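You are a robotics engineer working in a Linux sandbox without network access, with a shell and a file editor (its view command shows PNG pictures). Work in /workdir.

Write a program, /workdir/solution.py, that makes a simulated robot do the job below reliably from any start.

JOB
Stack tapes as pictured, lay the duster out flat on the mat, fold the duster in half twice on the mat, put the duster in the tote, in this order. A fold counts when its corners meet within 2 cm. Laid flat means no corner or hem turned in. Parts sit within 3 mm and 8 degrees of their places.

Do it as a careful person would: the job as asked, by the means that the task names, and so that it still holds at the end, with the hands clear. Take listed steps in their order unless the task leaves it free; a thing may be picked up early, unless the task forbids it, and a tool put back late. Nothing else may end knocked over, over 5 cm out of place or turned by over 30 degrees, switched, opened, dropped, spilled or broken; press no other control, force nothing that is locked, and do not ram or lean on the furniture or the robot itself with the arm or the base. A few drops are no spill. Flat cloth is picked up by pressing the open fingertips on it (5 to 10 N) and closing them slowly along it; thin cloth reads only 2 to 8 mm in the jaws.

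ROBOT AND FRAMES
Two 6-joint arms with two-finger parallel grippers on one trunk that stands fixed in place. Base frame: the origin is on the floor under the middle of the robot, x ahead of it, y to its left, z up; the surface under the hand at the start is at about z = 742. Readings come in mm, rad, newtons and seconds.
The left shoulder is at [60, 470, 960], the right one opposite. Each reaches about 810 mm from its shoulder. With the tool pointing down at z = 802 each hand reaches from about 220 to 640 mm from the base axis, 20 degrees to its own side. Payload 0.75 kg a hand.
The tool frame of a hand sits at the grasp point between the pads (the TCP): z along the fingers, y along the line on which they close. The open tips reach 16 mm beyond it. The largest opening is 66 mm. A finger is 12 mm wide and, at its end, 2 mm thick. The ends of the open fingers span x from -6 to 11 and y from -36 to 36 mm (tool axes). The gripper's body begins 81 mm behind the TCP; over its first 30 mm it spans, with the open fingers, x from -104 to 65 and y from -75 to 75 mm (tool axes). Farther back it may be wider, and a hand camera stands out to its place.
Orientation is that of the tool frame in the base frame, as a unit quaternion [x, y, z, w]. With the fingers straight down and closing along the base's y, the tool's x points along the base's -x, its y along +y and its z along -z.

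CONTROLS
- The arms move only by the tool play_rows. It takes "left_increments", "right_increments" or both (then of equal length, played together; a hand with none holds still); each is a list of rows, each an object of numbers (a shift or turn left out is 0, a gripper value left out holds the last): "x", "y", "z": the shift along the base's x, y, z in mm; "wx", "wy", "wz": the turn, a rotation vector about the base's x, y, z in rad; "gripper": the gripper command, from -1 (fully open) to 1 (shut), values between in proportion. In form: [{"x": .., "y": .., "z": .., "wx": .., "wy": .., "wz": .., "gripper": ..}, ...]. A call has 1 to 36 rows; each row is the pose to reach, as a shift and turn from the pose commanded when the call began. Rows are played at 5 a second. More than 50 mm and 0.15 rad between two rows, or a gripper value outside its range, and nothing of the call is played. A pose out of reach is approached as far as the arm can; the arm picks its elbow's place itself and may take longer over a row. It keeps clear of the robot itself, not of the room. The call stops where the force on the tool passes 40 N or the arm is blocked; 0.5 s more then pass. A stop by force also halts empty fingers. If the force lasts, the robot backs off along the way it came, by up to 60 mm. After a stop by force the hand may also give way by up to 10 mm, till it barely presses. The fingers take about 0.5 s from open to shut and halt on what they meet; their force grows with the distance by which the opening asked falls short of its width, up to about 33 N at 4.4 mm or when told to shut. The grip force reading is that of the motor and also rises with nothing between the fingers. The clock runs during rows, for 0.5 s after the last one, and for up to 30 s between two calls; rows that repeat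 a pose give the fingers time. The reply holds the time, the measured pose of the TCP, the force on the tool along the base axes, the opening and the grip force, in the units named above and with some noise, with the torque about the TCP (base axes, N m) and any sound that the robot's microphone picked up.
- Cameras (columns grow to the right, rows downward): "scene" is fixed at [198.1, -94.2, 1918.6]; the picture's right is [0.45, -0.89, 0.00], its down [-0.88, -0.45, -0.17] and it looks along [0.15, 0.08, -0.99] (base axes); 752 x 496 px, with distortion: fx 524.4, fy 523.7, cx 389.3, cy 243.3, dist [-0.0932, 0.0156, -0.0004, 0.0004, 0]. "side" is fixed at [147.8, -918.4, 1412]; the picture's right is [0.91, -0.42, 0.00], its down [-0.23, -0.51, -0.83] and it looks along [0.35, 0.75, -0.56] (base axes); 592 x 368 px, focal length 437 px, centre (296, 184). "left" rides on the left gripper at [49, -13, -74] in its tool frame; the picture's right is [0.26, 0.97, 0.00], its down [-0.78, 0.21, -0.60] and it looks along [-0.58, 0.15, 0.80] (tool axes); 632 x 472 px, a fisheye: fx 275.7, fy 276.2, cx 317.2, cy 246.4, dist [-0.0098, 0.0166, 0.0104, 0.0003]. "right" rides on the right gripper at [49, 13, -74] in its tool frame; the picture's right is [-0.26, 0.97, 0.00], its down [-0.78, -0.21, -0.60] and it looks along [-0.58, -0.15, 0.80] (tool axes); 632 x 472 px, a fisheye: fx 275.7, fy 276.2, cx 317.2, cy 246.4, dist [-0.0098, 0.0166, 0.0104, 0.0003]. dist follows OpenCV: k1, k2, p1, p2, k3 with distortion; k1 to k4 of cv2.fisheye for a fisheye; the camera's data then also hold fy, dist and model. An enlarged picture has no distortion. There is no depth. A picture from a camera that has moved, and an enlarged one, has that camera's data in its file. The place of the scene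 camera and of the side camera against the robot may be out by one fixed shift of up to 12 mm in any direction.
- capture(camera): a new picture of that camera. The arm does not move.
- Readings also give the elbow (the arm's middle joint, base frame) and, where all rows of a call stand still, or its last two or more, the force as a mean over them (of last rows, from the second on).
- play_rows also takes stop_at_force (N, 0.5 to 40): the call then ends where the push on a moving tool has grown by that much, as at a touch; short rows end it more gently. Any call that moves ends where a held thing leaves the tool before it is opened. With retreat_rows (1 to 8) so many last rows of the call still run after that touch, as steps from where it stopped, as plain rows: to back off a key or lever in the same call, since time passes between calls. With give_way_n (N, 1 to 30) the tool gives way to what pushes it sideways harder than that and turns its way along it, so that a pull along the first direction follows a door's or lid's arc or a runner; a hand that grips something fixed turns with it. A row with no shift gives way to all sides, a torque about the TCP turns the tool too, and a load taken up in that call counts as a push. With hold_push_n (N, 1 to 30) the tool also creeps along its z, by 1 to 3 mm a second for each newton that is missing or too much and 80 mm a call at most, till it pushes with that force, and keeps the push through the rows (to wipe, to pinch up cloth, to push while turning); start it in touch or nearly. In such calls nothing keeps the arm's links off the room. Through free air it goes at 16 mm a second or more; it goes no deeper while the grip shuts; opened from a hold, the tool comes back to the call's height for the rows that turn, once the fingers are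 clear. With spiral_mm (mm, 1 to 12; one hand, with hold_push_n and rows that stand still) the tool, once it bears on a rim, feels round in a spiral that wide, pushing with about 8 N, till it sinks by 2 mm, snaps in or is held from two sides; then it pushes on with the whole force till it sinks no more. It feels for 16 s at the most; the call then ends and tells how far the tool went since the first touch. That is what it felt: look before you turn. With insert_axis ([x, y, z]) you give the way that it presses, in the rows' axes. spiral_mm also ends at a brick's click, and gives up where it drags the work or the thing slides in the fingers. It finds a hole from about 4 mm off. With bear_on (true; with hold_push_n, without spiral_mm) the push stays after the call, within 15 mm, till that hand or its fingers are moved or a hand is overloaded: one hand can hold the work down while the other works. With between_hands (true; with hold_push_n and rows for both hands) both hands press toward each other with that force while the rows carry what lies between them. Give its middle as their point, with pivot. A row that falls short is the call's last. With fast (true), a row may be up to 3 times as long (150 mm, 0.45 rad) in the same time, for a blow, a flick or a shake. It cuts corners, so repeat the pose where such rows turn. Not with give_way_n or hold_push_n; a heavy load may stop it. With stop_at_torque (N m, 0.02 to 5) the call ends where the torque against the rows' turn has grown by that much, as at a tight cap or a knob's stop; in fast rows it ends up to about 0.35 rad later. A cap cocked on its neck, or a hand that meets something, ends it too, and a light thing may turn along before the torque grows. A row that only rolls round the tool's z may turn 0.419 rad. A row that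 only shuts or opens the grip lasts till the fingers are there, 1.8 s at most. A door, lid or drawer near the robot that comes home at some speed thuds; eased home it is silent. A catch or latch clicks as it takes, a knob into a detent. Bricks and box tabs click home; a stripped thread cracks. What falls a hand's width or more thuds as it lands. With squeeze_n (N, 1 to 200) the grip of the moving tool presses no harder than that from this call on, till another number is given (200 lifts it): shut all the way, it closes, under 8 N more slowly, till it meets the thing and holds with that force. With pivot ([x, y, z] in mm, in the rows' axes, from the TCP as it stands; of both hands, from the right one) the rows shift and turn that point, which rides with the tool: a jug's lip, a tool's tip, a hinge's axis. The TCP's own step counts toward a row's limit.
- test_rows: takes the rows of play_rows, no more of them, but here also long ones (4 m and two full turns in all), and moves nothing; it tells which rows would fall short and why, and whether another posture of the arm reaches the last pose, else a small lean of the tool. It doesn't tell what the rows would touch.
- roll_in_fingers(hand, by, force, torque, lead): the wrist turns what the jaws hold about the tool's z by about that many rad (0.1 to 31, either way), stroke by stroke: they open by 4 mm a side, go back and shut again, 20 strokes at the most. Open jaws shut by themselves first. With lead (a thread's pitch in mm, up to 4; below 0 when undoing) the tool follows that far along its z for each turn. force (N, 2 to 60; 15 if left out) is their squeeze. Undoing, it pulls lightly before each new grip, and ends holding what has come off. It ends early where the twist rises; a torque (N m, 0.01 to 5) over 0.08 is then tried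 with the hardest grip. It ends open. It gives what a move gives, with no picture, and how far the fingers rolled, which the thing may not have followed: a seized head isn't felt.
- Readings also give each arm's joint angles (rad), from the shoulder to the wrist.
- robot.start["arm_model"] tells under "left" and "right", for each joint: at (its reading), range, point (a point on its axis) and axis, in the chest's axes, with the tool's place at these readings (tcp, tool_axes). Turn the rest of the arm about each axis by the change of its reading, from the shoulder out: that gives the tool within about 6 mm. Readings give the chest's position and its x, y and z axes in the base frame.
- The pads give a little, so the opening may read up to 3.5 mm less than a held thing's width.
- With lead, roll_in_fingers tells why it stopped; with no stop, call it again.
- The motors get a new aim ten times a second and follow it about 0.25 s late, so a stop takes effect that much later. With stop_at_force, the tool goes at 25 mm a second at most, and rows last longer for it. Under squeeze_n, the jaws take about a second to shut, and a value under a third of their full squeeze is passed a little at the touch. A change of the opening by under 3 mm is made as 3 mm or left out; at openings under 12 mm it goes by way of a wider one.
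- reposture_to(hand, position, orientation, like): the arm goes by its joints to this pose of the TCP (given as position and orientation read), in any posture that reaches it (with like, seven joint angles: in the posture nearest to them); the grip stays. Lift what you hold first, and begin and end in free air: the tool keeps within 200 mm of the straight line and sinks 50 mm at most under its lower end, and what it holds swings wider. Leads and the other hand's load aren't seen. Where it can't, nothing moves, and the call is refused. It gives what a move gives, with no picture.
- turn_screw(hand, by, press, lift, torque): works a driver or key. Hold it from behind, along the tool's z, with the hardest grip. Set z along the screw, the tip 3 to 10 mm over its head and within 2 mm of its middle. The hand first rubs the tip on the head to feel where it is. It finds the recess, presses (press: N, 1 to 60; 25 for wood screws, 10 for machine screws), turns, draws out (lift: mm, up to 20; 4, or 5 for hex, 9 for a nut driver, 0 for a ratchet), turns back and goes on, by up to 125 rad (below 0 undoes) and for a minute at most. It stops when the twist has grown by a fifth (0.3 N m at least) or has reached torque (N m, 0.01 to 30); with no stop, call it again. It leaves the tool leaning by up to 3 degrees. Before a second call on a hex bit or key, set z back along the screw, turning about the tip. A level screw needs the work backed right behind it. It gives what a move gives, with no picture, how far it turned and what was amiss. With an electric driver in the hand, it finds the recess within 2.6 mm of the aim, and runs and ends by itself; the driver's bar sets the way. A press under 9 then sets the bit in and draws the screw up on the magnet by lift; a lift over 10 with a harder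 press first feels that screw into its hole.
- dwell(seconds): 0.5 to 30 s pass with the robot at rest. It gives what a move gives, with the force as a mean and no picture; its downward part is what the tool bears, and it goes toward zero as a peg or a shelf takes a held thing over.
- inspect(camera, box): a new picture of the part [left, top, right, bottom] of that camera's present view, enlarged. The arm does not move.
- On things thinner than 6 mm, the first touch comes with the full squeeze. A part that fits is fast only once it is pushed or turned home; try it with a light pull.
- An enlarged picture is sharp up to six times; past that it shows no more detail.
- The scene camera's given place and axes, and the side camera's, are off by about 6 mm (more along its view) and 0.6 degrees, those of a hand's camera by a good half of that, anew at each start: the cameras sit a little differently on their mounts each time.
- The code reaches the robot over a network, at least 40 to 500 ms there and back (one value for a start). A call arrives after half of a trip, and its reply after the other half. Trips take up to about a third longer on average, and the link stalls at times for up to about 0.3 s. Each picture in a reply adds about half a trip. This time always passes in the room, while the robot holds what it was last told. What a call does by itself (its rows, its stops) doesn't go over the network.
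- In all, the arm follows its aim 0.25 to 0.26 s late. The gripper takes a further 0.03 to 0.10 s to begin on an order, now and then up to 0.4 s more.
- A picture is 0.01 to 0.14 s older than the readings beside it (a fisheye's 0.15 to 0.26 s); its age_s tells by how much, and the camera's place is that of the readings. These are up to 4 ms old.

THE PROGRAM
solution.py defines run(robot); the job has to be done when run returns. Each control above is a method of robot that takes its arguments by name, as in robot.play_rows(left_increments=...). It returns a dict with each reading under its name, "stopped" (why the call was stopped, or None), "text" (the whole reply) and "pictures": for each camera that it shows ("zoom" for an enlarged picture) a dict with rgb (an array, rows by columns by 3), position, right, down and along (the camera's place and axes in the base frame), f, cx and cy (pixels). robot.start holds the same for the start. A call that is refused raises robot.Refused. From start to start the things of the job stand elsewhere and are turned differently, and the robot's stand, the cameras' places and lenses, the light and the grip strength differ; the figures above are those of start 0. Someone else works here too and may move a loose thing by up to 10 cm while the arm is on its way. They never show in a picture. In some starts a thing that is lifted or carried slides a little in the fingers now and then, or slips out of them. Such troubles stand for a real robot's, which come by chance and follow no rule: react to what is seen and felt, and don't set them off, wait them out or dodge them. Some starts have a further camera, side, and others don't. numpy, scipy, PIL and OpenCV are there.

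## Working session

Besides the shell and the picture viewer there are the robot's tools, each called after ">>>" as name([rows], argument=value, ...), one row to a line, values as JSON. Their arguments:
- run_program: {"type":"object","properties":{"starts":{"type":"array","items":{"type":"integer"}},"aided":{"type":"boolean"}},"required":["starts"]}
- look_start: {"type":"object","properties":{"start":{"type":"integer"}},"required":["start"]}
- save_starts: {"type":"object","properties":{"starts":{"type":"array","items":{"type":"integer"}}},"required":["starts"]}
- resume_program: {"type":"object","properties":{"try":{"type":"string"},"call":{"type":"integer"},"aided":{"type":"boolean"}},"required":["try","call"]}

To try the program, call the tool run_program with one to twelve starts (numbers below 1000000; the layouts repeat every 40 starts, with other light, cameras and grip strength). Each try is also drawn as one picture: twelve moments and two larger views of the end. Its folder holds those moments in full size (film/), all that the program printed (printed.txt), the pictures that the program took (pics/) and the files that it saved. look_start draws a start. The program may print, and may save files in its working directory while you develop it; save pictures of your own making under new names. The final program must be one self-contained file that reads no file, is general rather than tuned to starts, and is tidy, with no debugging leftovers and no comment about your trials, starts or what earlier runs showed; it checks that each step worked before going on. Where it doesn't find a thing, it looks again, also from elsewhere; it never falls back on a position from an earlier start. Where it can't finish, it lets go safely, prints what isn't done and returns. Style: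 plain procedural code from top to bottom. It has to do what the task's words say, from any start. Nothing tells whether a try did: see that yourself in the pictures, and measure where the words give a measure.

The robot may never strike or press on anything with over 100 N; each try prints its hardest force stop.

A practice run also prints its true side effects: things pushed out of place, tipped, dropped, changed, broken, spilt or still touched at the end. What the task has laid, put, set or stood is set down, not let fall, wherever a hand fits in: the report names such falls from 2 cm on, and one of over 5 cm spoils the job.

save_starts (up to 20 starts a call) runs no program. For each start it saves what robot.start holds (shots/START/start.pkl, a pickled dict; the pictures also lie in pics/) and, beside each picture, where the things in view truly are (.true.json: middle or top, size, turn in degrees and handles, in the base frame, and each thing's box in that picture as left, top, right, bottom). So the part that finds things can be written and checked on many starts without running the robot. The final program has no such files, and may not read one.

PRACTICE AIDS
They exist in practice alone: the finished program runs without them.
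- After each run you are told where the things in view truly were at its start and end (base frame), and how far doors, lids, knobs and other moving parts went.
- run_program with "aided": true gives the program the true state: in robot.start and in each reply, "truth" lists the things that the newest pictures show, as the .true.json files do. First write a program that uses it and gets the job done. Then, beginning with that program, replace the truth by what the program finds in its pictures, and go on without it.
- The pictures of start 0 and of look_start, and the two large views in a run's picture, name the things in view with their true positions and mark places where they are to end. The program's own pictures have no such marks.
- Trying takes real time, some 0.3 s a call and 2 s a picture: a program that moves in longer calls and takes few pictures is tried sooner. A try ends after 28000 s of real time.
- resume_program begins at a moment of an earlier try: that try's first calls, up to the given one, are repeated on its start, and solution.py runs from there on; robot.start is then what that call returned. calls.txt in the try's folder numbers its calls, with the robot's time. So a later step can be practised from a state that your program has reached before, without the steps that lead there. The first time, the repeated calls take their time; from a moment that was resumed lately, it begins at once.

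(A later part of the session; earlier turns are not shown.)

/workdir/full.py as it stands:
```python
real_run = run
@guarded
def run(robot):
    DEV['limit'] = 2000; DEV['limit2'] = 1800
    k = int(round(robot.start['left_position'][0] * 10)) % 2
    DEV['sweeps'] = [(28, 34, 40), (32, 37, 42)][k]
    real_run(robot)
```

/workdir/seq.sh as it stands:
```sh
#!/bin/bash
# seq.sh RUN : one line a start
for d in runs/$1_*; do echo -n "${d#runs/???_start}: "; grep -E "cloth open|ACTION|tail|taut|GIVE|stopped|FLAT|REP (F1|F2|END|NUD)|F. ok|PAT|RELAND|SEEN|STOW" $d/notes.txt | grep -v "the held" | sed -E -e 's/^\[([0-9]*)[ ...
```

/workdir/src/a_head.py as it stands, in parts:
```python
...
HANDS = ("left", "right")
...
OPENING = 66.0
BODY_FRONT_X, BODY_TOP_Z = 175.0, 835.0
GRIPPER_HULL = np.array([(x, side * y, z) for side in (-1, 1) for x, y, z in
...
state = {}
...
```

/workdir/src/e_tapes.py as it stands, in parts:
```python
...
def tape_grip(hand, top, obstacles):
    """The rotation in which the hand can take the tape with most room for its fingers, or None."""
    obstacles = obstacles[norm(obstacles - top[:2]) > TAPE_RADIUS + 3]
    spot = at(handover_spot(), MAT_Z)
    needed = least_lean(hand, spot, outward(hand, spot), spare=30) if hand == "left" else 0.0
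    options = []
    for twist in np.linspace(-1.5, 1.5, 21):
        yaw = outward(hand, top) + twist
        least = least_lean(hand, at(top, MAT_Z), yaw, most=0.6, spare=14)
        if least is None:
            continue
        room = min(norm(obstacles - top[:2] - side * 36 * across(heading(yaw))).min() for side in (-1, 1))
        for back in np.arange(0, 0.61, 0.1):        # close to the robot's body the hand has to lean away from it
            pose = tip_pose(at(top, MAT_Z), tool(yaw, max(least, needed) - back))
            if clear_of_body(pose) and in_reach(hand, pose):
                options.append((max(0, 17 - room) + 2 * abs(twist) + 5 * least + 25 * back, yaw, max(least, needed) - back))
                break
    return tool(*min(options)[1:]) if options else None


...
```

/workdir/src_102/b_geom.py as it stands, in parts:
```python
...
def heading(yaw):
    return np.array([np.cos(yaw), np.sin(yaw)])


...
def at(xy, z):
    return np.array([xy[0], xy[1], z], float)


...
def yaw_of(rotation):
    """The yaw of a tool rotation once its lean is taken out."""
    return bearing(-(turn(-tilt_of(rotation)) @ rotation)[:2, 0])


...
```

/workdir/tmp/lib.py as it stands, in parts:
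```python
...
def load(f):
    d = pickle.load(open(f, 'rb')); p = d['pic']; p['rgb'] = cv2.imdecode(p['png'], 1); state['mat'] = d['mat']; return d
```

```bash
cd /workdir; sed -i 's/BODY_FRONT_X, BODY_TOP_Z = 175.0, 835.0/BODY_FRONT_X, BODY_TOP_Z = 175.0, 860.0/' src/a_head.py; grep -n "BODY_TOP_Z" src/*.py | cut -c1-150; python3 - <<'EOF'
exec(open('tmp/lib.py').read())
import glob
for run in ('103_start120','103_start137','103_start133'):
    f=sorted(glob.glob('runs/103_start133/*_state.pkl' if run[-3:]=='120' else 'runs/%s/*_state.pkl'%run))[0]
    state.update(pickle.load(open(f,'rb'))[0])
    if run[-3:]=='120': state['mat']=(np.array([418.,-118]),0.)
    obs=np.array([[900.,900]])
    for xy in ((277,143),(242,221),(215,300),(300,310),(525,412),(330,0),(240,0)):
        out=[]
        for h in HANDS:
            r=tape_grip(h,at(xy,760),obs)
            out.append(None if r is None else (round(float(np.degrees(yaw_of(r)))),round(float(r[:2,2]@heading(yaw_of(r))),2)))
        print(run[-3:],xy,out)
EOF
./mk.sh full.py
```

```text
src/a_head.py:28:BODY_FRONT_X, BODY_TOP_Z = 175.0, 860.0
src/c_arm.py:90:    return not ((points[:, 0] < BODY_FRONT_X + 18) & (points[:, 2] < BODY_TOP_Z + 12)).any()
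120 (277, 143) [(-91, 0.0), (88, 0.39)]
120 (242, 221) [(-11, -0.3), None]
120 (215, 300) [(-5, -0.48), None]
120 (300, 310) [(-34, 0.0), None]
120 (525, 412) [(-7, 0.0), None]
120 (330, 0) [(-60, 0.0), (60, 0.0)]
120 (240, 0) [(-9, -0.3), (9, -0.3)]
137 (277, 143) [(-91, 0.16), (88, 0.43)]
137 (242, 221) [(-2, -0.24), None]
137 (215, 300) [None, None]
137 (300, 310) [(-34, 0.16), None]
137 (525, 412) [(-7, 0.16), None]
137 (330, 0) [(-60, 0.16), (60, 0.0)]
137 (240, 0) [(-17, -0.33), (9, -0.3)]
133 (277, 143) [(-91, 0.0), (88, 0.39)]
133 (242, 221) [(-11, -0.3), None]
133 (215, 300) [(-5, -0.48), None]
133 (300, 310) [(-34, 0.0), None]
133 (525, 412) [(-7, 0.0), None]
133 (330, 0) [(-60, 0.0), (60, 0.0)]
133 (240, 0) [(-9, -0.3), (9, -0.3)]
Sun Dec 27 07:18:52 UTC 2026
```

```bash
cd /workdir; sed -i 's/for back in np.arange(0, 0.61, 0.1): /for back in np.arange(0, 0.81, 0.1): /' src/e_tapes.py; ./mk.sh full.py
```

```text
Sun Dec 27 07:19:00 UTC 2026
```

>>> run_program(starts=[120,161,162,163,164,165,166,167,168,171,175,177], aided=true)

```text
start 120: the program ran to its end; ended at 1029 s after 596 calls; force stops 0; side effects: none; picture: runs/104_start120/film.png
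truly, at the start (base frame, mm): black tape roll middle [372.0, 129.0, 749.0], turned 34.0 degrees; red tape roll middle [277.0, 145.0, 749.0], turned 92.0 degrees; green tape roll middle [330.0, 399.0, 749.0], turned 91.0 degrees; yellow tape roll middle [356.0, 279.0, 749.0], turned -162.0 degrees; duster middle [538.0, 201.0, 758.0], its own corners [[592.0, 240.0, 741.0], [631.0, 175.0, 754.0], [463.0, 193.0, 741.0], [465.0, 296.0, 741.0]], 26% lying open; mat top [418.0, -118.0, 742.0], turned -90.0 degrees; tote top [463.0, -453.0, 744.0], turned -90.0 degrees
truly, at the end (base frame, mm): black tape roll middle [303.0, -452.0, 753.0], turned -52.0 degrees; red tape roll middle [303.0, -454.0, 772.0], turned 49.0 degrees; green tape roll middle [302.0, -453.0, 791.0], turned -29.0 degrees; yellow tape roll middle [302.0, -454.0, 810.0], turned 96.0 degrees; duster middle [458.0, -451.0, 751.0], its own corners [[390.0, -522.0, 746.0], [391.0, -538.0, 745.0], [377.0, -521.0, 746.0], [401.0, -529.0, 746.0]], 26% lying open; mat top [418.0, -118.0, 742.0], turned -90.0 degrees; tote top [463.0, -453.0, 744.0], turned -90.0 degrees; tote middle [418.0, -453.0, 782.0], turned -90.0 degrees; wire hank middle [295.0, -931.0, 753.0], turned 90.0 degrees
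Not done: put the duster in the tote

start 161: the program ran to its end; ended at 742 s after 401 calls; force stops 0; side effects: none; picture: runs/104_start161/film.png
truly, at the start (base frame, mm): black tape roll middle [525.0, 412.0, 749.0], turned 58.0 degrees; red tape roll middle [343.0, 210.0, 749.0], turned 155.0 degrees; green tape roll middle [319.0, 369.0, 749.0], turned -18.0 degrees; yellow tape roll middle [419.0, 346.0, 749.0], turned -157.0 degrees; duster middle [616.0, 268.0, 756.0], its own corners [[679.0, 279.0, 741.0], [691.0, 198.0, 753.0], [553.0, 296.0, 741.0], [586.0, 368.0, 741.0]], 26% lying open; mat top [468.0, -68.0, 742.0], turned -90.0 degrees; tote top [513.0, -403.0, 744.0], turned -90.0 degrees
truly, at the end (base frame, mm): black tape roll middle [354.0, -403.0, 753.0], turned -39.0 degrees; red tape roll middle [353.0, -402.0, 772.0], turned 86.0 degrees; green tape roll middle [354.0, -403.0, 791.0], turned -96.0 degrees; yellow tape roll middle [354.0, -403.0, 810.0], turned 117.0 degrees; duster middle [513.0, -405.0, 749.0], its own corners [[443.0, -485.0, 745.0], [444.0, -482.0, 748.0], [444.0, -485.0, 750.0], [441.0, -478.0, 756.0]], 25% lying open; mat top [468.0, -68.0, 742.0], turned -90.0 degrees; tote top [513.0, -403.0, 744.0], turned -90.0 degrees; tote middle [468.0, -403.0, 782.0], turned -90.0 degrees; wire hank middle [345.0, -881.0, 753.0], turned 90.0 degrees; wire hank middle [433.0, -924.0, 753.0], turned 90.0 degrees
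Done: the tapes are stacked and the folded duster is in the tote.

start 162: the program ran to its end; ended at 1229 s after 667 calls; force stops 0; side effects: none; picture: runs/104_start162/film.png
truly, at the start (base frame, mm): black tape roll middle [446.0, 163.0, 749.0], turned -5.0 degrees; red tape roll middle [398.0, 360.0, 749.0], turned 92.0 degrees; green tape roll middle [351.0, 205.0, 749.0], turned -76.0 degrees; yellow tape roll middle [299.0, 311.0, 749.0], turned -169.0 degrees; duster middle [623.0, 318.0, 759.0], its own corners [[687.0, 338.0, 741.0], [683.0, 247.0, 748.0], [525.0, 345.0, 743.0], [560.0, 402.0, 744.0]], 22% lying open; mat top [468.0, -68.0, 742.0], turned -90.0 degrees; tote top [513.0, -403.0, 744.0], turned -90.0 degrees; tote middle [468.0, -403.0, 782.0], turned -90.0 degrees
truly, at the end (base frame, mm): black tape roll middle [351.0, -403.0, 753.0], turned -71.0 degrees; red tape roll middle [353.0, -402.0, 772.0], turned 7.0 degrees; green tape roll middle [351.0, -403.0, 791.0], turned -144.0 degrees; yellow tape roll middle [352.0, -404.0, 810.0], turned 118.0 degrees; duster middle [473.0, -36.0, 744.0], its own corners [[315.0, -198.0, 743.0], [332.0, 91.0, 743.0], [628.0, 125.0, 744.0], [629.0, -180.0, 743.0]], 97% lying open; mat top [468.0, -68.0, 742.0], turned -90.0 degrees; tote top [513.0, -403.0, 744.0], turned -90.0 degrees; tote middle [468.0, -403.0, 782.0], turned -90.0 degrees; wire hank middle [345.0, -881.0, 753.0], turned 90.0 degrees; wire hank middle [433.0, -924.0, 753.0], turned 90.0 degrees
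Stopped: the duster could not be laid flat
Not done: lay the duster flat; fold the duster twice; put the duster in the tote

start 163: the program ran to its end; ended at 1151 s after 674 calls; force stops 0; side effects: none; picture: runs/104_start163/film.png
truly, at the start (base frame, mm): black tape roll middle [424.0, 278.0, 749.0], turned 124.0 degrees; red tape roll middle [339.0, 471.0, 749.0], turned -166.0 degrees; green tape roll middle [475.0, 504.0, 749.0], turned 110.0 degrees; yellow tape roll middle [316.0, 306.0, 749.0], turned 169.0 degrees; duster middle [578.0, 340.0, 758.0], its own corners [[629.0, 381.0, 741.0], [667.0, 300.0, 755.0], [513.0, 340.0, 741.0], [504.0, 439.0, 741.0]], 25% lying open; mat top [468.0, 32.0, 742.0], turned -90.0 degrees; tote top [513.0, -303.0, 744.0], turned -90.0 degrees; tote middle [468.0, -303.0, 782.0], turned -90.0 degrees
truly, at the end (base frame, mm): black tape roll middle [352.0, -304.0, 753.0], turned 63.0 degrees; red tape roll middle [352.0, -303.0, 772.0], turned 111.0 degrees; green tape roll middle [353.0, -303.0, 791.0], turned 16.0 degrees; yellow tape roll middle [351.0, -303.0, 810.0], turned 113.0 degrees; duster middle [463.0, 86.0, 744.0], its own corners [[322.0, 213.0, 743.0], [617.0, 223.0, 742.0], [603.0, -71.0, 760.0], [304.0, -51.0, 743.0]], 94% lying open; mat top [468.0, 32.0, 742.0], turned -90.0 degrees; tote top [513.0, -303.0, 744.0], turned -90.0 degrees; wire hank middle [345.0, -781.0, 753.0], turned 90.0 degrees; wire hank middle [433.0, -824.0, 753.0], turned 90.0 degrees; wire hank middle [331.0, -868.0, 753.0], turned 90.0 degrees; tote middle [468.0, -303.0, 782.0], turned -90.0 degrees; wire hank middle [438.0, -923.0, 753.0], turned 90.0 degrees
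Stopped: the duster could not be laid flat
Not done: lay the duster flat; fold the duster twice; put the duster in the tote

start 164: the program ran to its end; ended at 1108 s after 648 calls; force stops 0; side effects: none; picture: runs/104_start164/film.png
truly, at the start (base frame, mm): black tape roll middle [326.0, 465.0, 749.0], turned 93.0 degrees; red tape roll middle [407.0, 250.0, 749.0], turned -122.0 degrees; green tape roll middle [400.0, 370.0, 749.0], turned 99.0 degrees; yellow tape roll middle [307.0, 199.0, 751.0], turned -35.0 degrees; duster middle [594.0, 307.0, 758.0], its own corners [[643.0, 342.0, 741.0], [678.0, 277.0, 762.0], [496.0, 234.0, 741.0], [503.0, 389.0, 741.0]], 26% lying open; mat top [468.0, -18.0, 742.0], turned -90.0 degrees; tote top [513.0, -353.0, 744.0], turned -90.0 degrees
truly, at the end (base frame, mm): black tape roll middle [326.0, 465.0, 749.0], turned 93.0 degrees; red tape roll middle [353.0, -352.0, 753.0], turned 179.0 degrees; green tape roll middle [351.0, -354.0, 772.0], turned 15.0 degrees; yellow tape roll middle [352.0, -354.0, 791.0], turned -86.0 degrees; duster middle [437.0, -16.0, 749.0], its own corners [[439.0, -113.0, 754.0], [454.0, -122.0, 753.0], [446.0, -118.0, 750.0], [443.0, -116.0, 748.0]], 26% lying open; mat top [468.0, -18.0, 742.0], turned -90.0 degrees; tote top [513.0, -353.0, 744.0], turned -90.0 degrees; wire hank middle [345.0, -831.0, 753.0], turned 90.0 degrees; tote middle [468.0, -353.0, 782.0], turned -90.0 degrees; wire hank middle [433.0, -874.0, 753.0], turned 90.0 degrees; wire hank middle [331.0, -918.0, 753.0], turned 90.0 degrees
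Stopped: the duster could not be laid flat
Not done: lay the duster flat; fold the duster twice; put the duster in the tote

start 165: the program ran to its end; ended at 950 s after 620 calls; force stops 0; side effects: none; picture: runs/104_start165/film.png
truly, at the start (base frame, mm): black tape roll middle [407.0, 257.0, 749.0], turned 99.0 degrees; red tape roll middle [361.0, 141.0, 751.0], turned -82.0 degrees; green tape roll middle [315.0, 262.0, 749.0], turned -79.0 degrees; yellow tape roll middle [422.0, 347.0, 749.0], turned 127.0 degrees; duster middle [575.0, 336.0, 757.0], its own corners [[634.0, 350.0, 741.0], [635.0, 268.0, 762.0], [492.0, 344.0, 742.0], [531.0, 434.0, 741.0]], 26% lying open; mat top [468.0, -68.0, 742.0], turned -90.0 degrees; tote top [513.0, -403.0, 744.0], turned -90.0 degrees; tote middle [468.0, -403.0, 782.0], turned -90.0 degrees
truly, at the end (base frame, mm): black tape roll middle [407.0, 257.0, 749.0], turned 99.0 degrees; red tape roll middle [353.0, -403.0, 753.0], turned -146.0 degrees; green tape roll middle [352.0, -404.0, 772.0], turned -148.0 degrees; yellow tape roll middle [353.0, -404.0, 791.0], turned 122.0 degrees; duster middle [513.0, -404.0, 751.0], its own corners [[541.0, -455.0, 747.0], [447.0, -482.0, 747.0], [446.0, -486.0, 745.0], [442.0, -478.0, 753.0]], 25% lying open; mat top [468.0, -68.0, 742.0], turned -90.0 degrees; tote top [513.0, -403.0, 744.0], turned -90.0 degrees; tote middle [468.0, -403.0, 782.0], turned -90.0 degrees; wire hank middle [345.0, -881.0, 753.0], turned 90.0 degrees; wire hank middle [433.0, -924.0, 753.0], turned 90.0 degrees
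Not done: put the duster in the tote

start 166: the program ran to its end; ended at 1140 s after 682 calls; force stops 0; side effects: none; picture: runs/104_start166/film.png
truly, at the start (base frame, mm): black tape roll middle [409.0, 356.0, 749.0], turned 82.0 degrees; red tape roll middle [339.0, 245.0, 751.0], turned 151.0 degrees; green tape roll middle [347.0, 522.0, 749.0], turned -6.0 degrees; yellow tape roll middle [300.0, 395.0, 749.0], turned 81.0 degrees; duster middle [617.0, 348.0, 757.0], its own corners [[662.0, 391.0, 741.0], [704.0, 312.0, 755.0], [519.0, 322.0, 741.0], [591.0, 463.0, 741.0]], 26% lying open; mat top [468.0, 32.0, 742.0], turned -90.0 degrees; tote top [513.0, -303.0, 744.0], turned -90.0 degrees; tote middle [468.0, -303.0, 782.0], turned -90.0 degrees
truly, at the end (base frame, mm): black tape roll middle [351.0, -303.0, 753.0], turned 15.0 degrees; red tape roll middle [353.0, -303.0, 772.0], turned 105.0 degrees; green tape roll middle [353.0, -302.0, 791.0], turned -105.0 degrees; yellow tape roll middle [352.0, -304.0, 810.0], turned 10.0 degrees; duster middle [506.0, -294.0, 753.0], its own corners [[584.0, -358.0, 750.0], [559.0, -366.0, 745.0], [573.0, -377.0, 750.0], [556.0, -346.0, 769.0]], 24% lying open; mat top [468.0, 32.0, 742.0], turned -90.0 degrees; tote top [513.0, -303.0, 744.0], turned -90.0 degrees; wire hank middle [345.0, -781.0, 753.0], turned 90.0 degrees; wire hank middle [433.0, -824.0, 753.0], turned 90.0 degrees; tote middle [468.0, -303.0, 782.0], turned -90.0 degrees; wire hank middle [331.0, -868.0, 753.0], turned 90.0 degrees
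Not done: put the duster in the tote

start 167: the program ran to its end; ended at 1378 s after 742 calls; force stops 1, the hardest at 40 N; side effects: none; picture: runs/104_start167/film.png
truly, at the start (base frame, mm): black tape roll middle [424.0, 220.0, 749.0], turned -175.0 degrees; red tape roll middle [304.0, 242.0, 749.0], turned -93.0 degrees; green tape roll middle [349.0, 482.0, 749.0], turned -36.0 degrees; yellow tape roll middle [389.0, 306.0, 749.0], turned 105.0 degrees; duster middle [586.0, 324.0, 757.0], its own corners [[641.0, 347.0, 741.0], [661.0, 268.0, 751.0], [502.0, 335.0, 741.0], [563.0, 446.0, 741.0]], 27% lying open; mat top [468.0, -18.0, 742.0], turned -90.0 degrees; tote top [513.0, -353.0, 744.0], turned -90.0 degrees; tote middle [468.0, -353.0, 782.0], turned -90.0 degrees
truly, at the end (base frame, mm): black tape roll middle [351.0, -354.0, 753.0], turned 123.0 degrees; red tape roll middle [353.0, -353.0, 772.0], turned -147.0 degrees; green tape roll middle [352.0, -353.0, 791.0], turned -136.0 degrees; yellow tape roll middle [353.0, -353.0, 810.0], turned 34.0 degrees; duster middle [447.0, 8.0, 748.0], its own corners [[471.0, -86.0, 743.0], [464.0, -87.0, 745.0], [474.0, -104.0, 743.0], [460.0, -68.0, 767.0]], 27% lying open; mat top [468.0, -18.0, 742.0], turned -90.0 degrees; tote top [513.0, -353.0, 744.0], turned -90.0 degrees; wire hank middle [345.0, -831.0, 753.0], turned 90.0 degrees; tote middle [468.0, -353.0, 782.0], turned -90.0 degrees; wire hank middle [433.0, -874.0, 753.0], turned 90.0 degrees; wire hank middle [331.0, -918.0, 753.0], turned 90.0 degrees
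Stopped: the duster could not be laid flat
Not done: lay the duster flat; fold the duster twice; put the duster in the tote

start 168: the program ran to its end; ended at 1211 s after 585 calls; force stops 0; side effects: none; picture: runs/104_start168/film.png
truly, at the start (base frame, mm): black tape roll middle [396.0, 115.0, 749.0], turned -11.0 degrees; red tape roll middle [309.0, 249.0, 749.0], turned 6.0 degrees; green tape roll middle [380.0, 397.0, 749.0], turned 81.0 degrees; yellow tape roll middle [308.0, 141.0, 749.0], turned -86.0 degrees; duster middle [532.0, 192.0, 757.0], its own corners [[586.0, 217.0, 741.0], [600.0, 140.0, 767.0], [443.0, 171.0, 742.0], [454.0, 286.0, 742.0]], 25% lying open; mat top [418.0, -118.0, 742.0], turned -90.0 degrees; tote top [463.0, -453.0, 744.0], turned -90.0 degrees
truly, at the end (base frame, mm): black tape roll middle [299.0, -462.0, 753.0], turned -62.0 degrees; red tape roll middle [299.0, -461.0, 772.0], turned -82.0 degrees; green tape roll middle [299.0, -462.0, 791.0], turned -36.0 degrees; yellow tape roll middle [298.0, -463.0, 810.0], turned -159.0 degrees; duster middle [416.0, -125.0, 745.0], its own corners [[259.0, 17.0, 743.0], [535.0, 32.0, 750.0], [588.0, -263.0, 743.0], [315.0, -234.0, 743.0]], 94% lying open; mat top [418.0, -118.0, 742.0], turned -90.0 degrees; tote top [459.0, -457.0, 744.0], turned -88.0 degrees; tote middle [414.0, -458.0, 782.0], turned -88.0 degrees; wire hank middle [295.0, -931.0, 753.0], turned 90.0 degrees
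Stopped: the duster could not be laid flat
Not done: lay the duster flat; fold the duster twice; put the duster in the tote

start 171: the program ran to its end; ended at 1189 s after 667 calls; force stops 0; side effects: none; picture: runs/104_start171/film.png
truly, at the start (base frame, mm): black tape roll middle [398.0, 217.0, 749.0], turned -179.0 degrees; red tape roll middle [311.0, 200.0, 749.0], turned -118.0 degrees; green tape roll middle [383.0, 329.0, 749.0], turned 9.0 degrees; yellow tape roll middle [298.0, 332.0, 749.0], turned -171.0 degrees; duster middle [601.0, 244.0, 755.0], its own corners [[652.0, 284.0, 741.0], [694.0, 213.0, 760.0], [534.0, 247.0, 741.0], [529.0, 342.0, 741.0]], 27% lying open; mat top [468.0, -68.0, 742.0], turned -90.0 degrees; tote top [513.0, -403.0, 744.0], turned -90.0 degrees; tote middle [468.0, -403.0, 782.0], turned -90.0 degrees
truly, at the end (base frame, mm): black tape roll middle [353.0, -403.0, 753.0], turned 115.0 degrees; red tape roll middle [352.0, -403.0, 772.0], turned -179.0 degrees; green tape roll middle [352.0, -403.0, 791.0], turned -69.0 degrees; yellow tape roll middle [351.0, -403.0, 810.0], turned 113.0 degrees; duster middle [407.0, -22.0, 748.0], its own corners [[429.0, -129.0, 748.0], [424.0, -128.0, 747.0], [401.0, 37.0, 760.0], [424.0, -126.0, 761.0]], 26% lying open; mat top [468.0, -68.0, 742.0], turned -90.0 degrees; tote top [513.0, -403.0, 744.0], turned -90.0 degrees; tote middle [468.0, -403.0, 782.0], turned -90.0 degrees; wire hank middle [345.0, -881.0, 753.0], turned 90.0 degrees
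Stopped: the duster could not be laid flat
Not done: lay the duster flat; fold the duster twice; put the duster in the tote

start 175: the program ran to its end; ended at 1349 s after 724 calls; force stops 0; side effects: none; picture: runs/104_start175/film.png
truly, at the start (base frame, mm): black tape roll middle [403.0, 268.0, 749.0], turned 110.0 degrees; red tape roll middle [385.0, 174.0, 749.0], turned -31.0 degrees; green tape roll middle [331.0, 370.0, 749.0], turned -105.0 degrees; yellow tape roll middle [291.0, 247.0, 749.0], turned 113.0 degrees; duster middle [597.0, 289.0, 757.0], its own corners [[658.0, 300.0, 741.0], [661.0, 214.0, 750.0], [528.0, 320.0, 741.0], [599.0, 401.0, 741.0]], 27% lying open; mat top [468.0, -68.0, 742.0], turned -90.0 degrees; tote top [513.0, -403.0, 744.0], turned -90.0 degrees; tote middle [468.0, -403.0, 782.0], turned -90.0 degrees
truly, at the end (base frame, mm): black tape roll middle [353.0, -403.0, 753.0], turned 33.0 degrees; red tape roll middle [352.0, -404.0, 772.0], turned -95.0 degrees; green tape roll middle [353.0, -404.0, 791.0], turned 170.0 degrees; yellow tape roll middle [353.0, -404.0, 810.0], turned 33.0 degrees; duster middle [504.0, -413.0, 752.0], its own corners [[423.0, -481.0, 746.0], [418.0, -462.0, 745.0], [425.0, -484.0, 752.0], [429.0, -493.0, 745.0]], 24% lying open; mat top [468.0, -68.0, 742.0], turned -90.0 degrees; tote top [513.0, -403.0, 744.0], turned -90.0 degrees; tote middle [468.0, -403.0, 782.0], turned -90.0 degrees; wire hank middle [345.0, -881.0, 753.0], turned 90.0 degrees; wire hank middle [433.0, -924.0, 753.0], turned 90.0 degrees
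Done: the tapes are stacked and the folded duster is in the tote.

start 177: the program ran to its end; ended at 1296 s after 642 calls; force stops 0; side effects: none; picture: runs/104_start177/film.png
truly, at the start (base frame, mm): black tape roll middle [472.0, 353.0, 749.0], turned 94.0 degrees; red tape roll middle [318.0, 240.0, 751.0], turned -121.0 degrees; green tape roll middle [433.0, 460.0, 749.0], turned 2.0 degrees; yellow tape roll middle [361.0, 374.0, 749.0], turned 111.0 degrees; duster middle [675.0, 379.0, 758.0], its own corners [[727.0, 413.0, 741.0], [758.0, 337.0, 754.0], [592.0, 381.0, 741.0], [600.0, 481.0, 741.0]], 25% lying open; mat top [518.0, 82.0, 742.0], turned -90.0 degrees; tote top [563.0, -253.0, 744.0], turned -90.0 degrees; tote middle [518.0, -253.0, 782.0], turned -90.0 degrees
truly, at the end (base frame, mm): black tape roll middle [403.0, -252.0, 753.0], turned 43.0 degrees; red tape roll middle [403.0, -252.0, 772.0], turned -157.0 degrees; green tape roll middle [402.0, -253.0, 791.0], turned -74.0 degrees; yellow tape roll middle [402.0, -253.0, 810.0], turned 51.0 degrees; duster middle [533.0, 117.0, 746.0], its own corners [[380.0, 85.0, 745.0], [629.0, 246.0, 760.0], [626.0, 262.0, 746.0], [382.0, 99.0, 760.0]], 50% lying open; mat top [518.0, 82.0, 742.0], turned -90.0 degrees; tote top [563.0, -253.0, 744.0], turned -90.0 degrees; wire hank middle [395.0, -731.0, 753.0], turned 90.0 degrees; wire hank middle [381.0, -818.0, 753.0], turned 90.0 degrees; wire hank middle [483.0, -774.0, 753.0], turned 90.0 degrees; wire hank middle [488.0, -873.0, 753.0], turned 90.0 degrees; wire hank middle [386.0, -910.0, 753.0], turned 90.0 degrees
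Stopped: the duster could not be laid flat
Not done: lay the duster flat; fold the duster twice; put the duster in the tote
```

```bash
cd /workdir; ./seq.sh 104 | cut -c1-800; grep -E "REP (F1|F2|END|NUD|held)|behind|NUDGE|ELBOW" runs/104*/notes.txt | sed -E 's/runs\/104_start//; s/\/notes.txt:\[[^]]*\]( REP)?//; s/ at \[.*//; s/from tip \[\[[^]]*\], \[[^]]*\], //' | cut -c1-100
```

```text
120: .24@163 .24@165 open .40@182 t353 S357T .37@209 hem S241T .59@239 hem GU .58@262 hem S236F 1.00@287 FLAT:451 .50@327 F1:6,15 {17 [17.  2.  2.]} {2 [3. 2. 4.]} .25@374 F2:17 SEEN no top F.F .25@379 .25@381 open .42@396 t367 S351T .53@427 hem S252F .99@458 p11 1.00@475 FLAT:446 .50@513 F1:3,8 {6 [9. 7. 6.]} {7 [2. 5. 7.]} .25@561 F2:11 {13 [10. 10.  5.]} .25@566 .24@594 END:25 STOW True False 
161: .25@192 .25@194 open .40@211 t379 S315T .68@238 hem S263F 1.00@264 FLAT:447 .50@304 F1:10,6 {6 [7. 3. 3.]} {8 [7. 2. 8.]} .25@351 F2:11 {12 [15.  4.  3.]} .25@356 .24@386 END:20 {23 False} .24@399 NUD:13 {11 False} STOW True True 
162: .23@203 .23@205 open .45@222 t374 S339T .46@250 hem S294F .88@286 hem GU .92@309 hem S233F .99@335 p14 .99@352 p12 .99@368 hem S227F .98@395 p14 .99@412 FLAT:444 .49@450 F1:4,18 {5 [9. 5. 5.]} {2 [6. 4. 5.]} .25@497 F2:20 {20 [21.  3.  2.]} .26@511 NUD:23 {27 [ 2.  2. 25.]} F.F .26@516 .26@518 open .35@533 t355 S363T .44@563 hem S326T .49@594 open .42@612 t422 S349T .69@641 hem S230F .98@667 
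163: <r the force on> .24@178 .24@180 open .50@197 t418 S373T .69@223 hem GU .71@246 hem GU .71@270 hem GU .71@293 open .54@310 t435 S385T .70@337 hem GU .72@359 hem S253F .96@385 respread 1.00@414 FLAT:438 .50@453 F1:4,14 {14 [10. 11.  3.]} SEEN no top F.F .50@459 .50@461 open GU .51@478 hem S249F 1.01@508 FLAT:443 .51@549 F1:6,9 {15 [ 5. 14.  4.]} SEEN no top F.F .51@555 .51@557 open .40@572 t385 S356T .46@600 hem S233F .93@628 hem S220F .97@657 p18 .95@674 
164: <r the force on> .26@148 .26@150 open .35@168 t384 GU .32@192 t381 S342T .43@220 open GU .44@238 hem S247T .56@266 hem S262F .96@295 respread .97@323 p9 .98@339 FLAT:424 .50@377 F1:12,23 {14 [15. 10. 10.]} {4 [14. 12. 13.]} .25@423 F2:13 {27 [ 5. 23.  5.]} F.F .25@428 .25@430 open .27@450 t262 .28@455 open .60@471 t434 S372T .59@498 hem S255F .92@528 respread 1.00@555 FLAT:441 .50@593 F1:6,6 {4 [7. 8. 7.]} {6 [ 4.  8. 11.]} .25@641 F2:18 SEEN no top F.F .25@646 .25@648 
165: .25@135 .25@137 open .44@155 t385 S293T .97@183 respread 1.00@228 FLAT:441 .50@267 F1:14,14 {3 [3. 2. 2.]} {5 [ 5.  9. 11.]} .26@313 F2:163 SEEN no top F.F .26@318 .26@320 open .26@335 t375 GU .38@356 t354 S326T .57@385 hem S258F .97@414 p12 .97@426 p8 .97@443 FLAT:432 .49@484 F1:18,7 {13 [14.  3.  2.]} {17 [15. 14. 17.]} GU .50@522 {13 False} {13 False} .24@569 F2:159 {14 [10.  8.  9.]} .24@574 .23@605 END:102 {21 False} .23@618 NUD:102 {19 False} STOW True False 
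166: .26@195 .26@197 open .38@215 t371 S352T .39@244 hem GU .40@266 open GU .40@284 open .36@300 t393 S387T .49@328 hem GU .50@350 hem S272F .70@384 open .27@400 t375 S376T .44@430 hem S244F .92@457 respread .92@484 hem S251F .97@512 p13 .99@528 FLAT:439 RELAND RELAND RELAND .49@579 F1:11,21 {14 [11.  1.  4.]} {20 [17. 14. 17.]} .27@627 F2:34 {17 [18. 11. 11.]} .27@632 .23@663 END:30 {29 False} .23@680 NUD:40 {34 False} STOW True False 
167: .26@167 .26@169 open .59@184 t411 S364T .64@212 hem S233F .99@241 FLAT:441 .50@300 F1:9,15 {19 [17.  3.  3.]} {13 [ 9.  4. 11.]} .26@348 F2:12 {22 [ 7. 18.  4.]} F.F .26@353 .26@355 open .24@374 t232 .25@379 open .28@394 t396 S393T .43@424 open .42@441 t404 S342T .58@468 hem GU .57@492 hem S228F .97@520 p8 .97@533 p8 .97@549 p9 .97@563 p8 <l the force on> .97@578 hem S235F .95@606 p9 .96@623 respread .97@650 FLAT:428 .48@688 F1:13,29 {18 [12.  7.  9.]} {18 [ 4.  6. 18.]} .26@735 F2:45 SEEN no top F.F .26@740 .26@742 
168: <r the force on> .25@166 .25@168 open .41@188 t374 S392T .47@219 hem S448F .38@272 open .37@287 t377 S362T .61@314 hem S255F .98@341 FLAT:440 .50@379 F1:11,9 {8 [9. 5. 6.]} {13 [ 3.  4. 10.]} GU .50@394 {7 False} {13 False} GU .50@408 {5 False} {13 False} GU .48@445 F.F .48@448 .48@450 open GU .48@466 open .40@484 t325 GU .43@503 t338 S300T .77@533 hem S230F .92@560 hem S227F .94@585 
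171: .25@178 .25@180 open .45@198 t369 S360T .54@227 hem S258F .99@253 FLAT:446 RELAND RELAND RELAND .50@304 F1:4,12 {11 [7. 5. 3.]} {11 [ 5.  7. 11.]} .25@352 F2:184 SEEN no top F.F .25@357 .25@359 open .41@375 t337 S327T .41@404 hem S232F .96@433 hem S247T .97@460 p26 .97@477 p15 .97@493 p13 .97@508 p14 .97@523 hem S230F .96@549 hem S257F .99@576 FLAT:446 .50@614 F1:7,14 {15 [14.  8.  7.]} {10 [5. 5. 9.]} .25@660 F2:169 SEEN no top F.F .25@665 .25@667 
175: .25@165 .25@167 open .41@184 t388 S342T .35@212 hem S262T .37@242 hem S256T .68@273 hem S249F .99@301 respread 1.00@328 FLAT:448 .50@367 F1:12,9 {6 [7. 2. 3.]} {4 [ 7.  6. 10.]} .25@414 F2:18 {15 [ 5.  6. 10.]} .25@419 .23@449 END:22 {23 False} STOW True False .23@454 GU .14@474 .14@476 open .35@494 t262 .38@499 open .44@514 t408 S325T .70@543 hem S255F .99@571 FLAT:440 .50@610 F1:15,18 {7 [7. 6. 4.]} {7 [ 8. 10. 13.]} .25@658 F2:16 {21 [18.  2.  3.]} .26@674 NUD:20 {7 [8. 8. 9.]} .26@679 .23@709 END:25 {19 False} .24@722 NUD:33 {14 False} STOW True True 
177: .24@188 .24@190 open .41@207 t396 S373T .60@236 hem GU .60@258 hem GU .60@281 hem S223F .82@308 open .43@326 t419 S378T .59@353 hem GU .59@373 hem S213F .68@401 open .35@419 t412 S394T .40@449 open .30@464 t407 .33@469 t398 S377T .55@496 hem S227F .83@523 hem S218F .77@550 hem S241T .97@578 respread GU .97@584 FLAT:444 RELAND RELAND RELAND .50@634 F1:21,21 {6 [7. 5. 3.]} SEEN no top F.F .50@640 .50@642 
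120 F1 2-1 [6. 2.] z [1. 2.] 3-4 [13. -8.] z [0. 2.] pairs 6 15
120 held 28 [-1, 17, 10], [-3, 13, 6]] span 125 [2.1, 2.4]
120 behind 0.00 2.4
120 F2 (  6   2  1) (  9   3  9) (  2  -1 17) z1 0 all 17
120 F1 2-1 [ 2. -1.] z [5. 7.] 3-4 [ 7. -2.] z [ 8. 12.] pairs 3 8
120 held 28 [-3, 16, 10], [-4, 14, 6]] span 131 [1.8, 2.7]
120 behind 0.00 2.7
120 F2 ( -2   0  4) (  4   2  6) ( -6   5  8) z1 3 all 11
120 held (  4   1  3) ( 12   2  4) (  1   7  9) z1 1 all 13
120 END ( -7  11  3) (  9  10  2) ( -8  24  3) z1 3 all 25
161 F1 2-1 [ 2. -3.] z [ 1. 11.] 3-4 [ 4. -3.] z [2. 6.] pairs 10 6
161 held 32 [-1, 16, 7], [-2, 19, -1]] span 115 [2.6, 2.6]
161 behind 0.00 2.6
161 F2 (  2  -1  3) (  2   2  4) ( -6   4 10) z1 1 all 11
161 held ( -1  -1  3) (  0   2  5) (-10   5 10) z1 1 all 14
161 END ( -6   1  6) ( -3   1  8) (-16   8 12) z1 2 all 20
161 NUDGE [ 7.4 -7.7]
161 NUD ( -3  -1  5) (  0  -1  7) ( -7   2 13) z1 2 all 13
162 F1 2-1 [0. 2.] z [5. 8.] 3-4 [16. -8.] z [4. 3.] pairs 4 18
162 held 32 [-1, 3, 1], [-1, 12, -3]] span 142 [1.4, 2.1]
162 behind 0.00 2.1
162 F2 (  5   0  5) ( -6 -10 14) (-15   3  8) z1 3 all 20
162 NUDGE [12.9 -5.4]
162 NUD (  6   1  2) ( 12 -16 12) (  8  -3  7) z1 0 all 23
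163 F1 2-1 [-2.  3.] z [0. 3.] 3-4 [ 3. -9.] z [ 0. 10.] pairs 4 14
163 F1 2-1 [ 0. -5.] z [0. 3.] 3-4 [ 3. -8.] z [0. 2.] pairs 6 9
164 F1 2-1 [11. -3.] z [0. 4.] 3-4 [ 17. -10.] z [13.  2.] pairs 12 23
164 held 32 [-1, 10, 2], [-3, 15, 9]] span 108 [2.1, 2.9]
164 behind 0.00 2.9
164 F2 ( -0   9  1) ( -7   0  8) (  4   1  8) z1 0 all 13
164 F1 2-1 [ 6. -0.] z [7. 9.] 3-4 [ 2. -0.] z [3. 9.] pairs 6 6
164 held 32 [-3, 3, 15], [-2, 13, 2]] span 128 [2.6, 2.6]
164 behind 0.00 2.6
164 F2 (  4  -0  7) ( 12  -1 10) ( -5  -0 11) z1 5 all 18
165 F1 2-1 [14.  4.] z [ 9. 10.] 3-4 [11. -4.] z [0. 8.] pairs 14 14
165 held 28 [-2, 7, 6], [-19, 0, -36]] span 128 [3.1, 1.3]
165 behind 0.19 1.3
165 F2 ( 13   3  5) ( 22   9  1) (-86 -114  6) z1 6 all 163
165 F1 2-1 [12. -5.] z [ 0. 12.] 3-4 [ 3. -4.] z [3. 8.] pairs 18 7
165 held 28 [-10, -4, 2], [0, 12, -2]] span 129 [2.3, 0.9]
165 behind 0.00 0.9
165 held 34 [-6, -10, 2], [-2, 6, 11]] span 129 [2.3, 2.0]
165 behind 0.00 2.0
165 F2 ( -4  -4  1) (-97 -126  3) (  0  -5 15) z1 0 all 159
165 held (  3  -3  0) (-88 -126  5) (  9 -10 11) z1 0 all 154
165 END ( -8  -0  4) (-31 -95  5) (-11   5  9) z1 2 all 102
165 NUDGE [  6. -10.]
165 NUD ( -4  -1  4) (-31 -95  4) ( -8   4 10) z1 2 all 102
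166 F1 2-1 [  1. -11.] z [2. 2.] 3-4 [4. 4.] z [ 0. 20.] pairs 11 21
166 held 32 [-3, 21, 3], [-3, 15, -11]] span 106 [2.7, 2.0]
166 behind 0.00 2.7
166 F2 (  4 -11  0) (  9  12  7) (-17  -8 17) z1 1 all 34
166 held (  4 -11  1) (  8  10  6) (-18 -10 17) z1 0 all 34
166 END ( 12 -24  2) ( 25 -12  6) (  2 -23 22) z1 8 all 30
166 NUDGE [-6.5  2.6]
166 NUD (  8 -25  2) ( 19 -11  7) (-12 -28 26) z1 7 all 40
167 F1 2-1 [ 6. -3.] z [3. 9.] 3-4 [14.  4.] z [0. 6.] pairs 9 15
167 held 32 [-4, 3, 11], [-4, 14, 3]] span 116 [1.9, 2.9]
167 behind 0.00 2.9
167 F2 ( -2   2  1) (  5   2  8) ( -5  -4 11) z1 1 all 12
167 F1 2-1 [-3. -1.] z [ 0. 13.] 3-4 [9. 8.] z [ 0. 26.] pairs 13 29
167 held 32 [-3, 29, 27], [-2, 17, -4]] span 111 [3.4, 3.4]
167 behind 0.00 3.4
167 F2 ( -5   5  2) ( 13  13  0) (-19  -9 24) z1 0 all 45
168 F1 2-1 [ 7. -4.] z [0. 8.] 3-4 [ 4. -1.] z [ 5. 13.] pairs 11 9
168 held 40 [-7, 6, 15], [-20, 1, -19]] span 137 [2.6, 8.5]
168 behind 0.61 8.5
171 F1 2-1 [ 3. -2.] z [11. 10.] 3-4 [11.  4.] z [3. 0.] pairs 4 12
171 held 32 [-3, 14, 11], [-23, 2, -26]] span 124 [2.1, 1.7]
171 behind 0.17 1.7
171 F2 (  6  -3  5) ( 15   1 11) (-107 -136 20) z1 6 all 184
171 F1 2-1 [ 6. -3.] z [6. 5.] 3-4 [14. -1.] z [10.  6.] pairs 7 14
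171 held 32 [-3, 10, 9], [-23, 10, -14]] span 115 [2.3, 2.1]
171 behind 0.00 2.1
171 F2 (  5  -2  5) ( -1  -2 18) (-112 -124 17) z1 4 all 169
175 F1 2-1 [ 6. -4.] z [ 0. 10.] 3-4 [ 6. -4.] z [0. 6.] pairs 12 9
175 held 28 [-2, 9, 9], [-1, 17, -1]] span 133 [1.8, 2.1]
175 behind 0.00 2.1
175 F2 (  4   1  3) ( 17  -6  3) ( 12  -8  9) z1 0 all 18
175 held ( 10   2  3) ( 22  -7  2) ( 19  -9  8) z1 0 all 23
175 END ( -6   9  6) ( 12  -3  3) (  2  -1 11) z1 2 all 22
175 F1 2-1 [10. -3.] z [ 0. 11.] 3-4 [ 6. -3.] z [ 0. 17.] pairs 15 18
175 held 28 [-3, 11, 8], [-1, 14, -3]] span 136 [2.0, 2.0]
175 behind 0.00 2.0
175 F2 (  7  -2  3) ( 13   1  5) ( -1   3 12) z1 0 all 16
175 NUDGE [11.3 -2.7]
175 NUD (  8  -1  1) ( 17   7  1) ( 18   3  7) z1 0 all 20
175 held ( 11  -0  1) ( 18   7  0) ( 12   7  8) z1 0 all 19
175 END ( 12  -1  3) ( 24  -6  3) ( 11  -4 10) z1 2 all 25
175 NUDGE [ 6.7 -3.3]
175 NUD ( 19  -5  3) ( 31 -11  2) ( 22  -7  9) z1 2 all 33
177 F1 2-1 [ -7. -15.] z [ 3. 17.] 3-4 [-10. -10.] z [17.  2.] pairs 21 21
```

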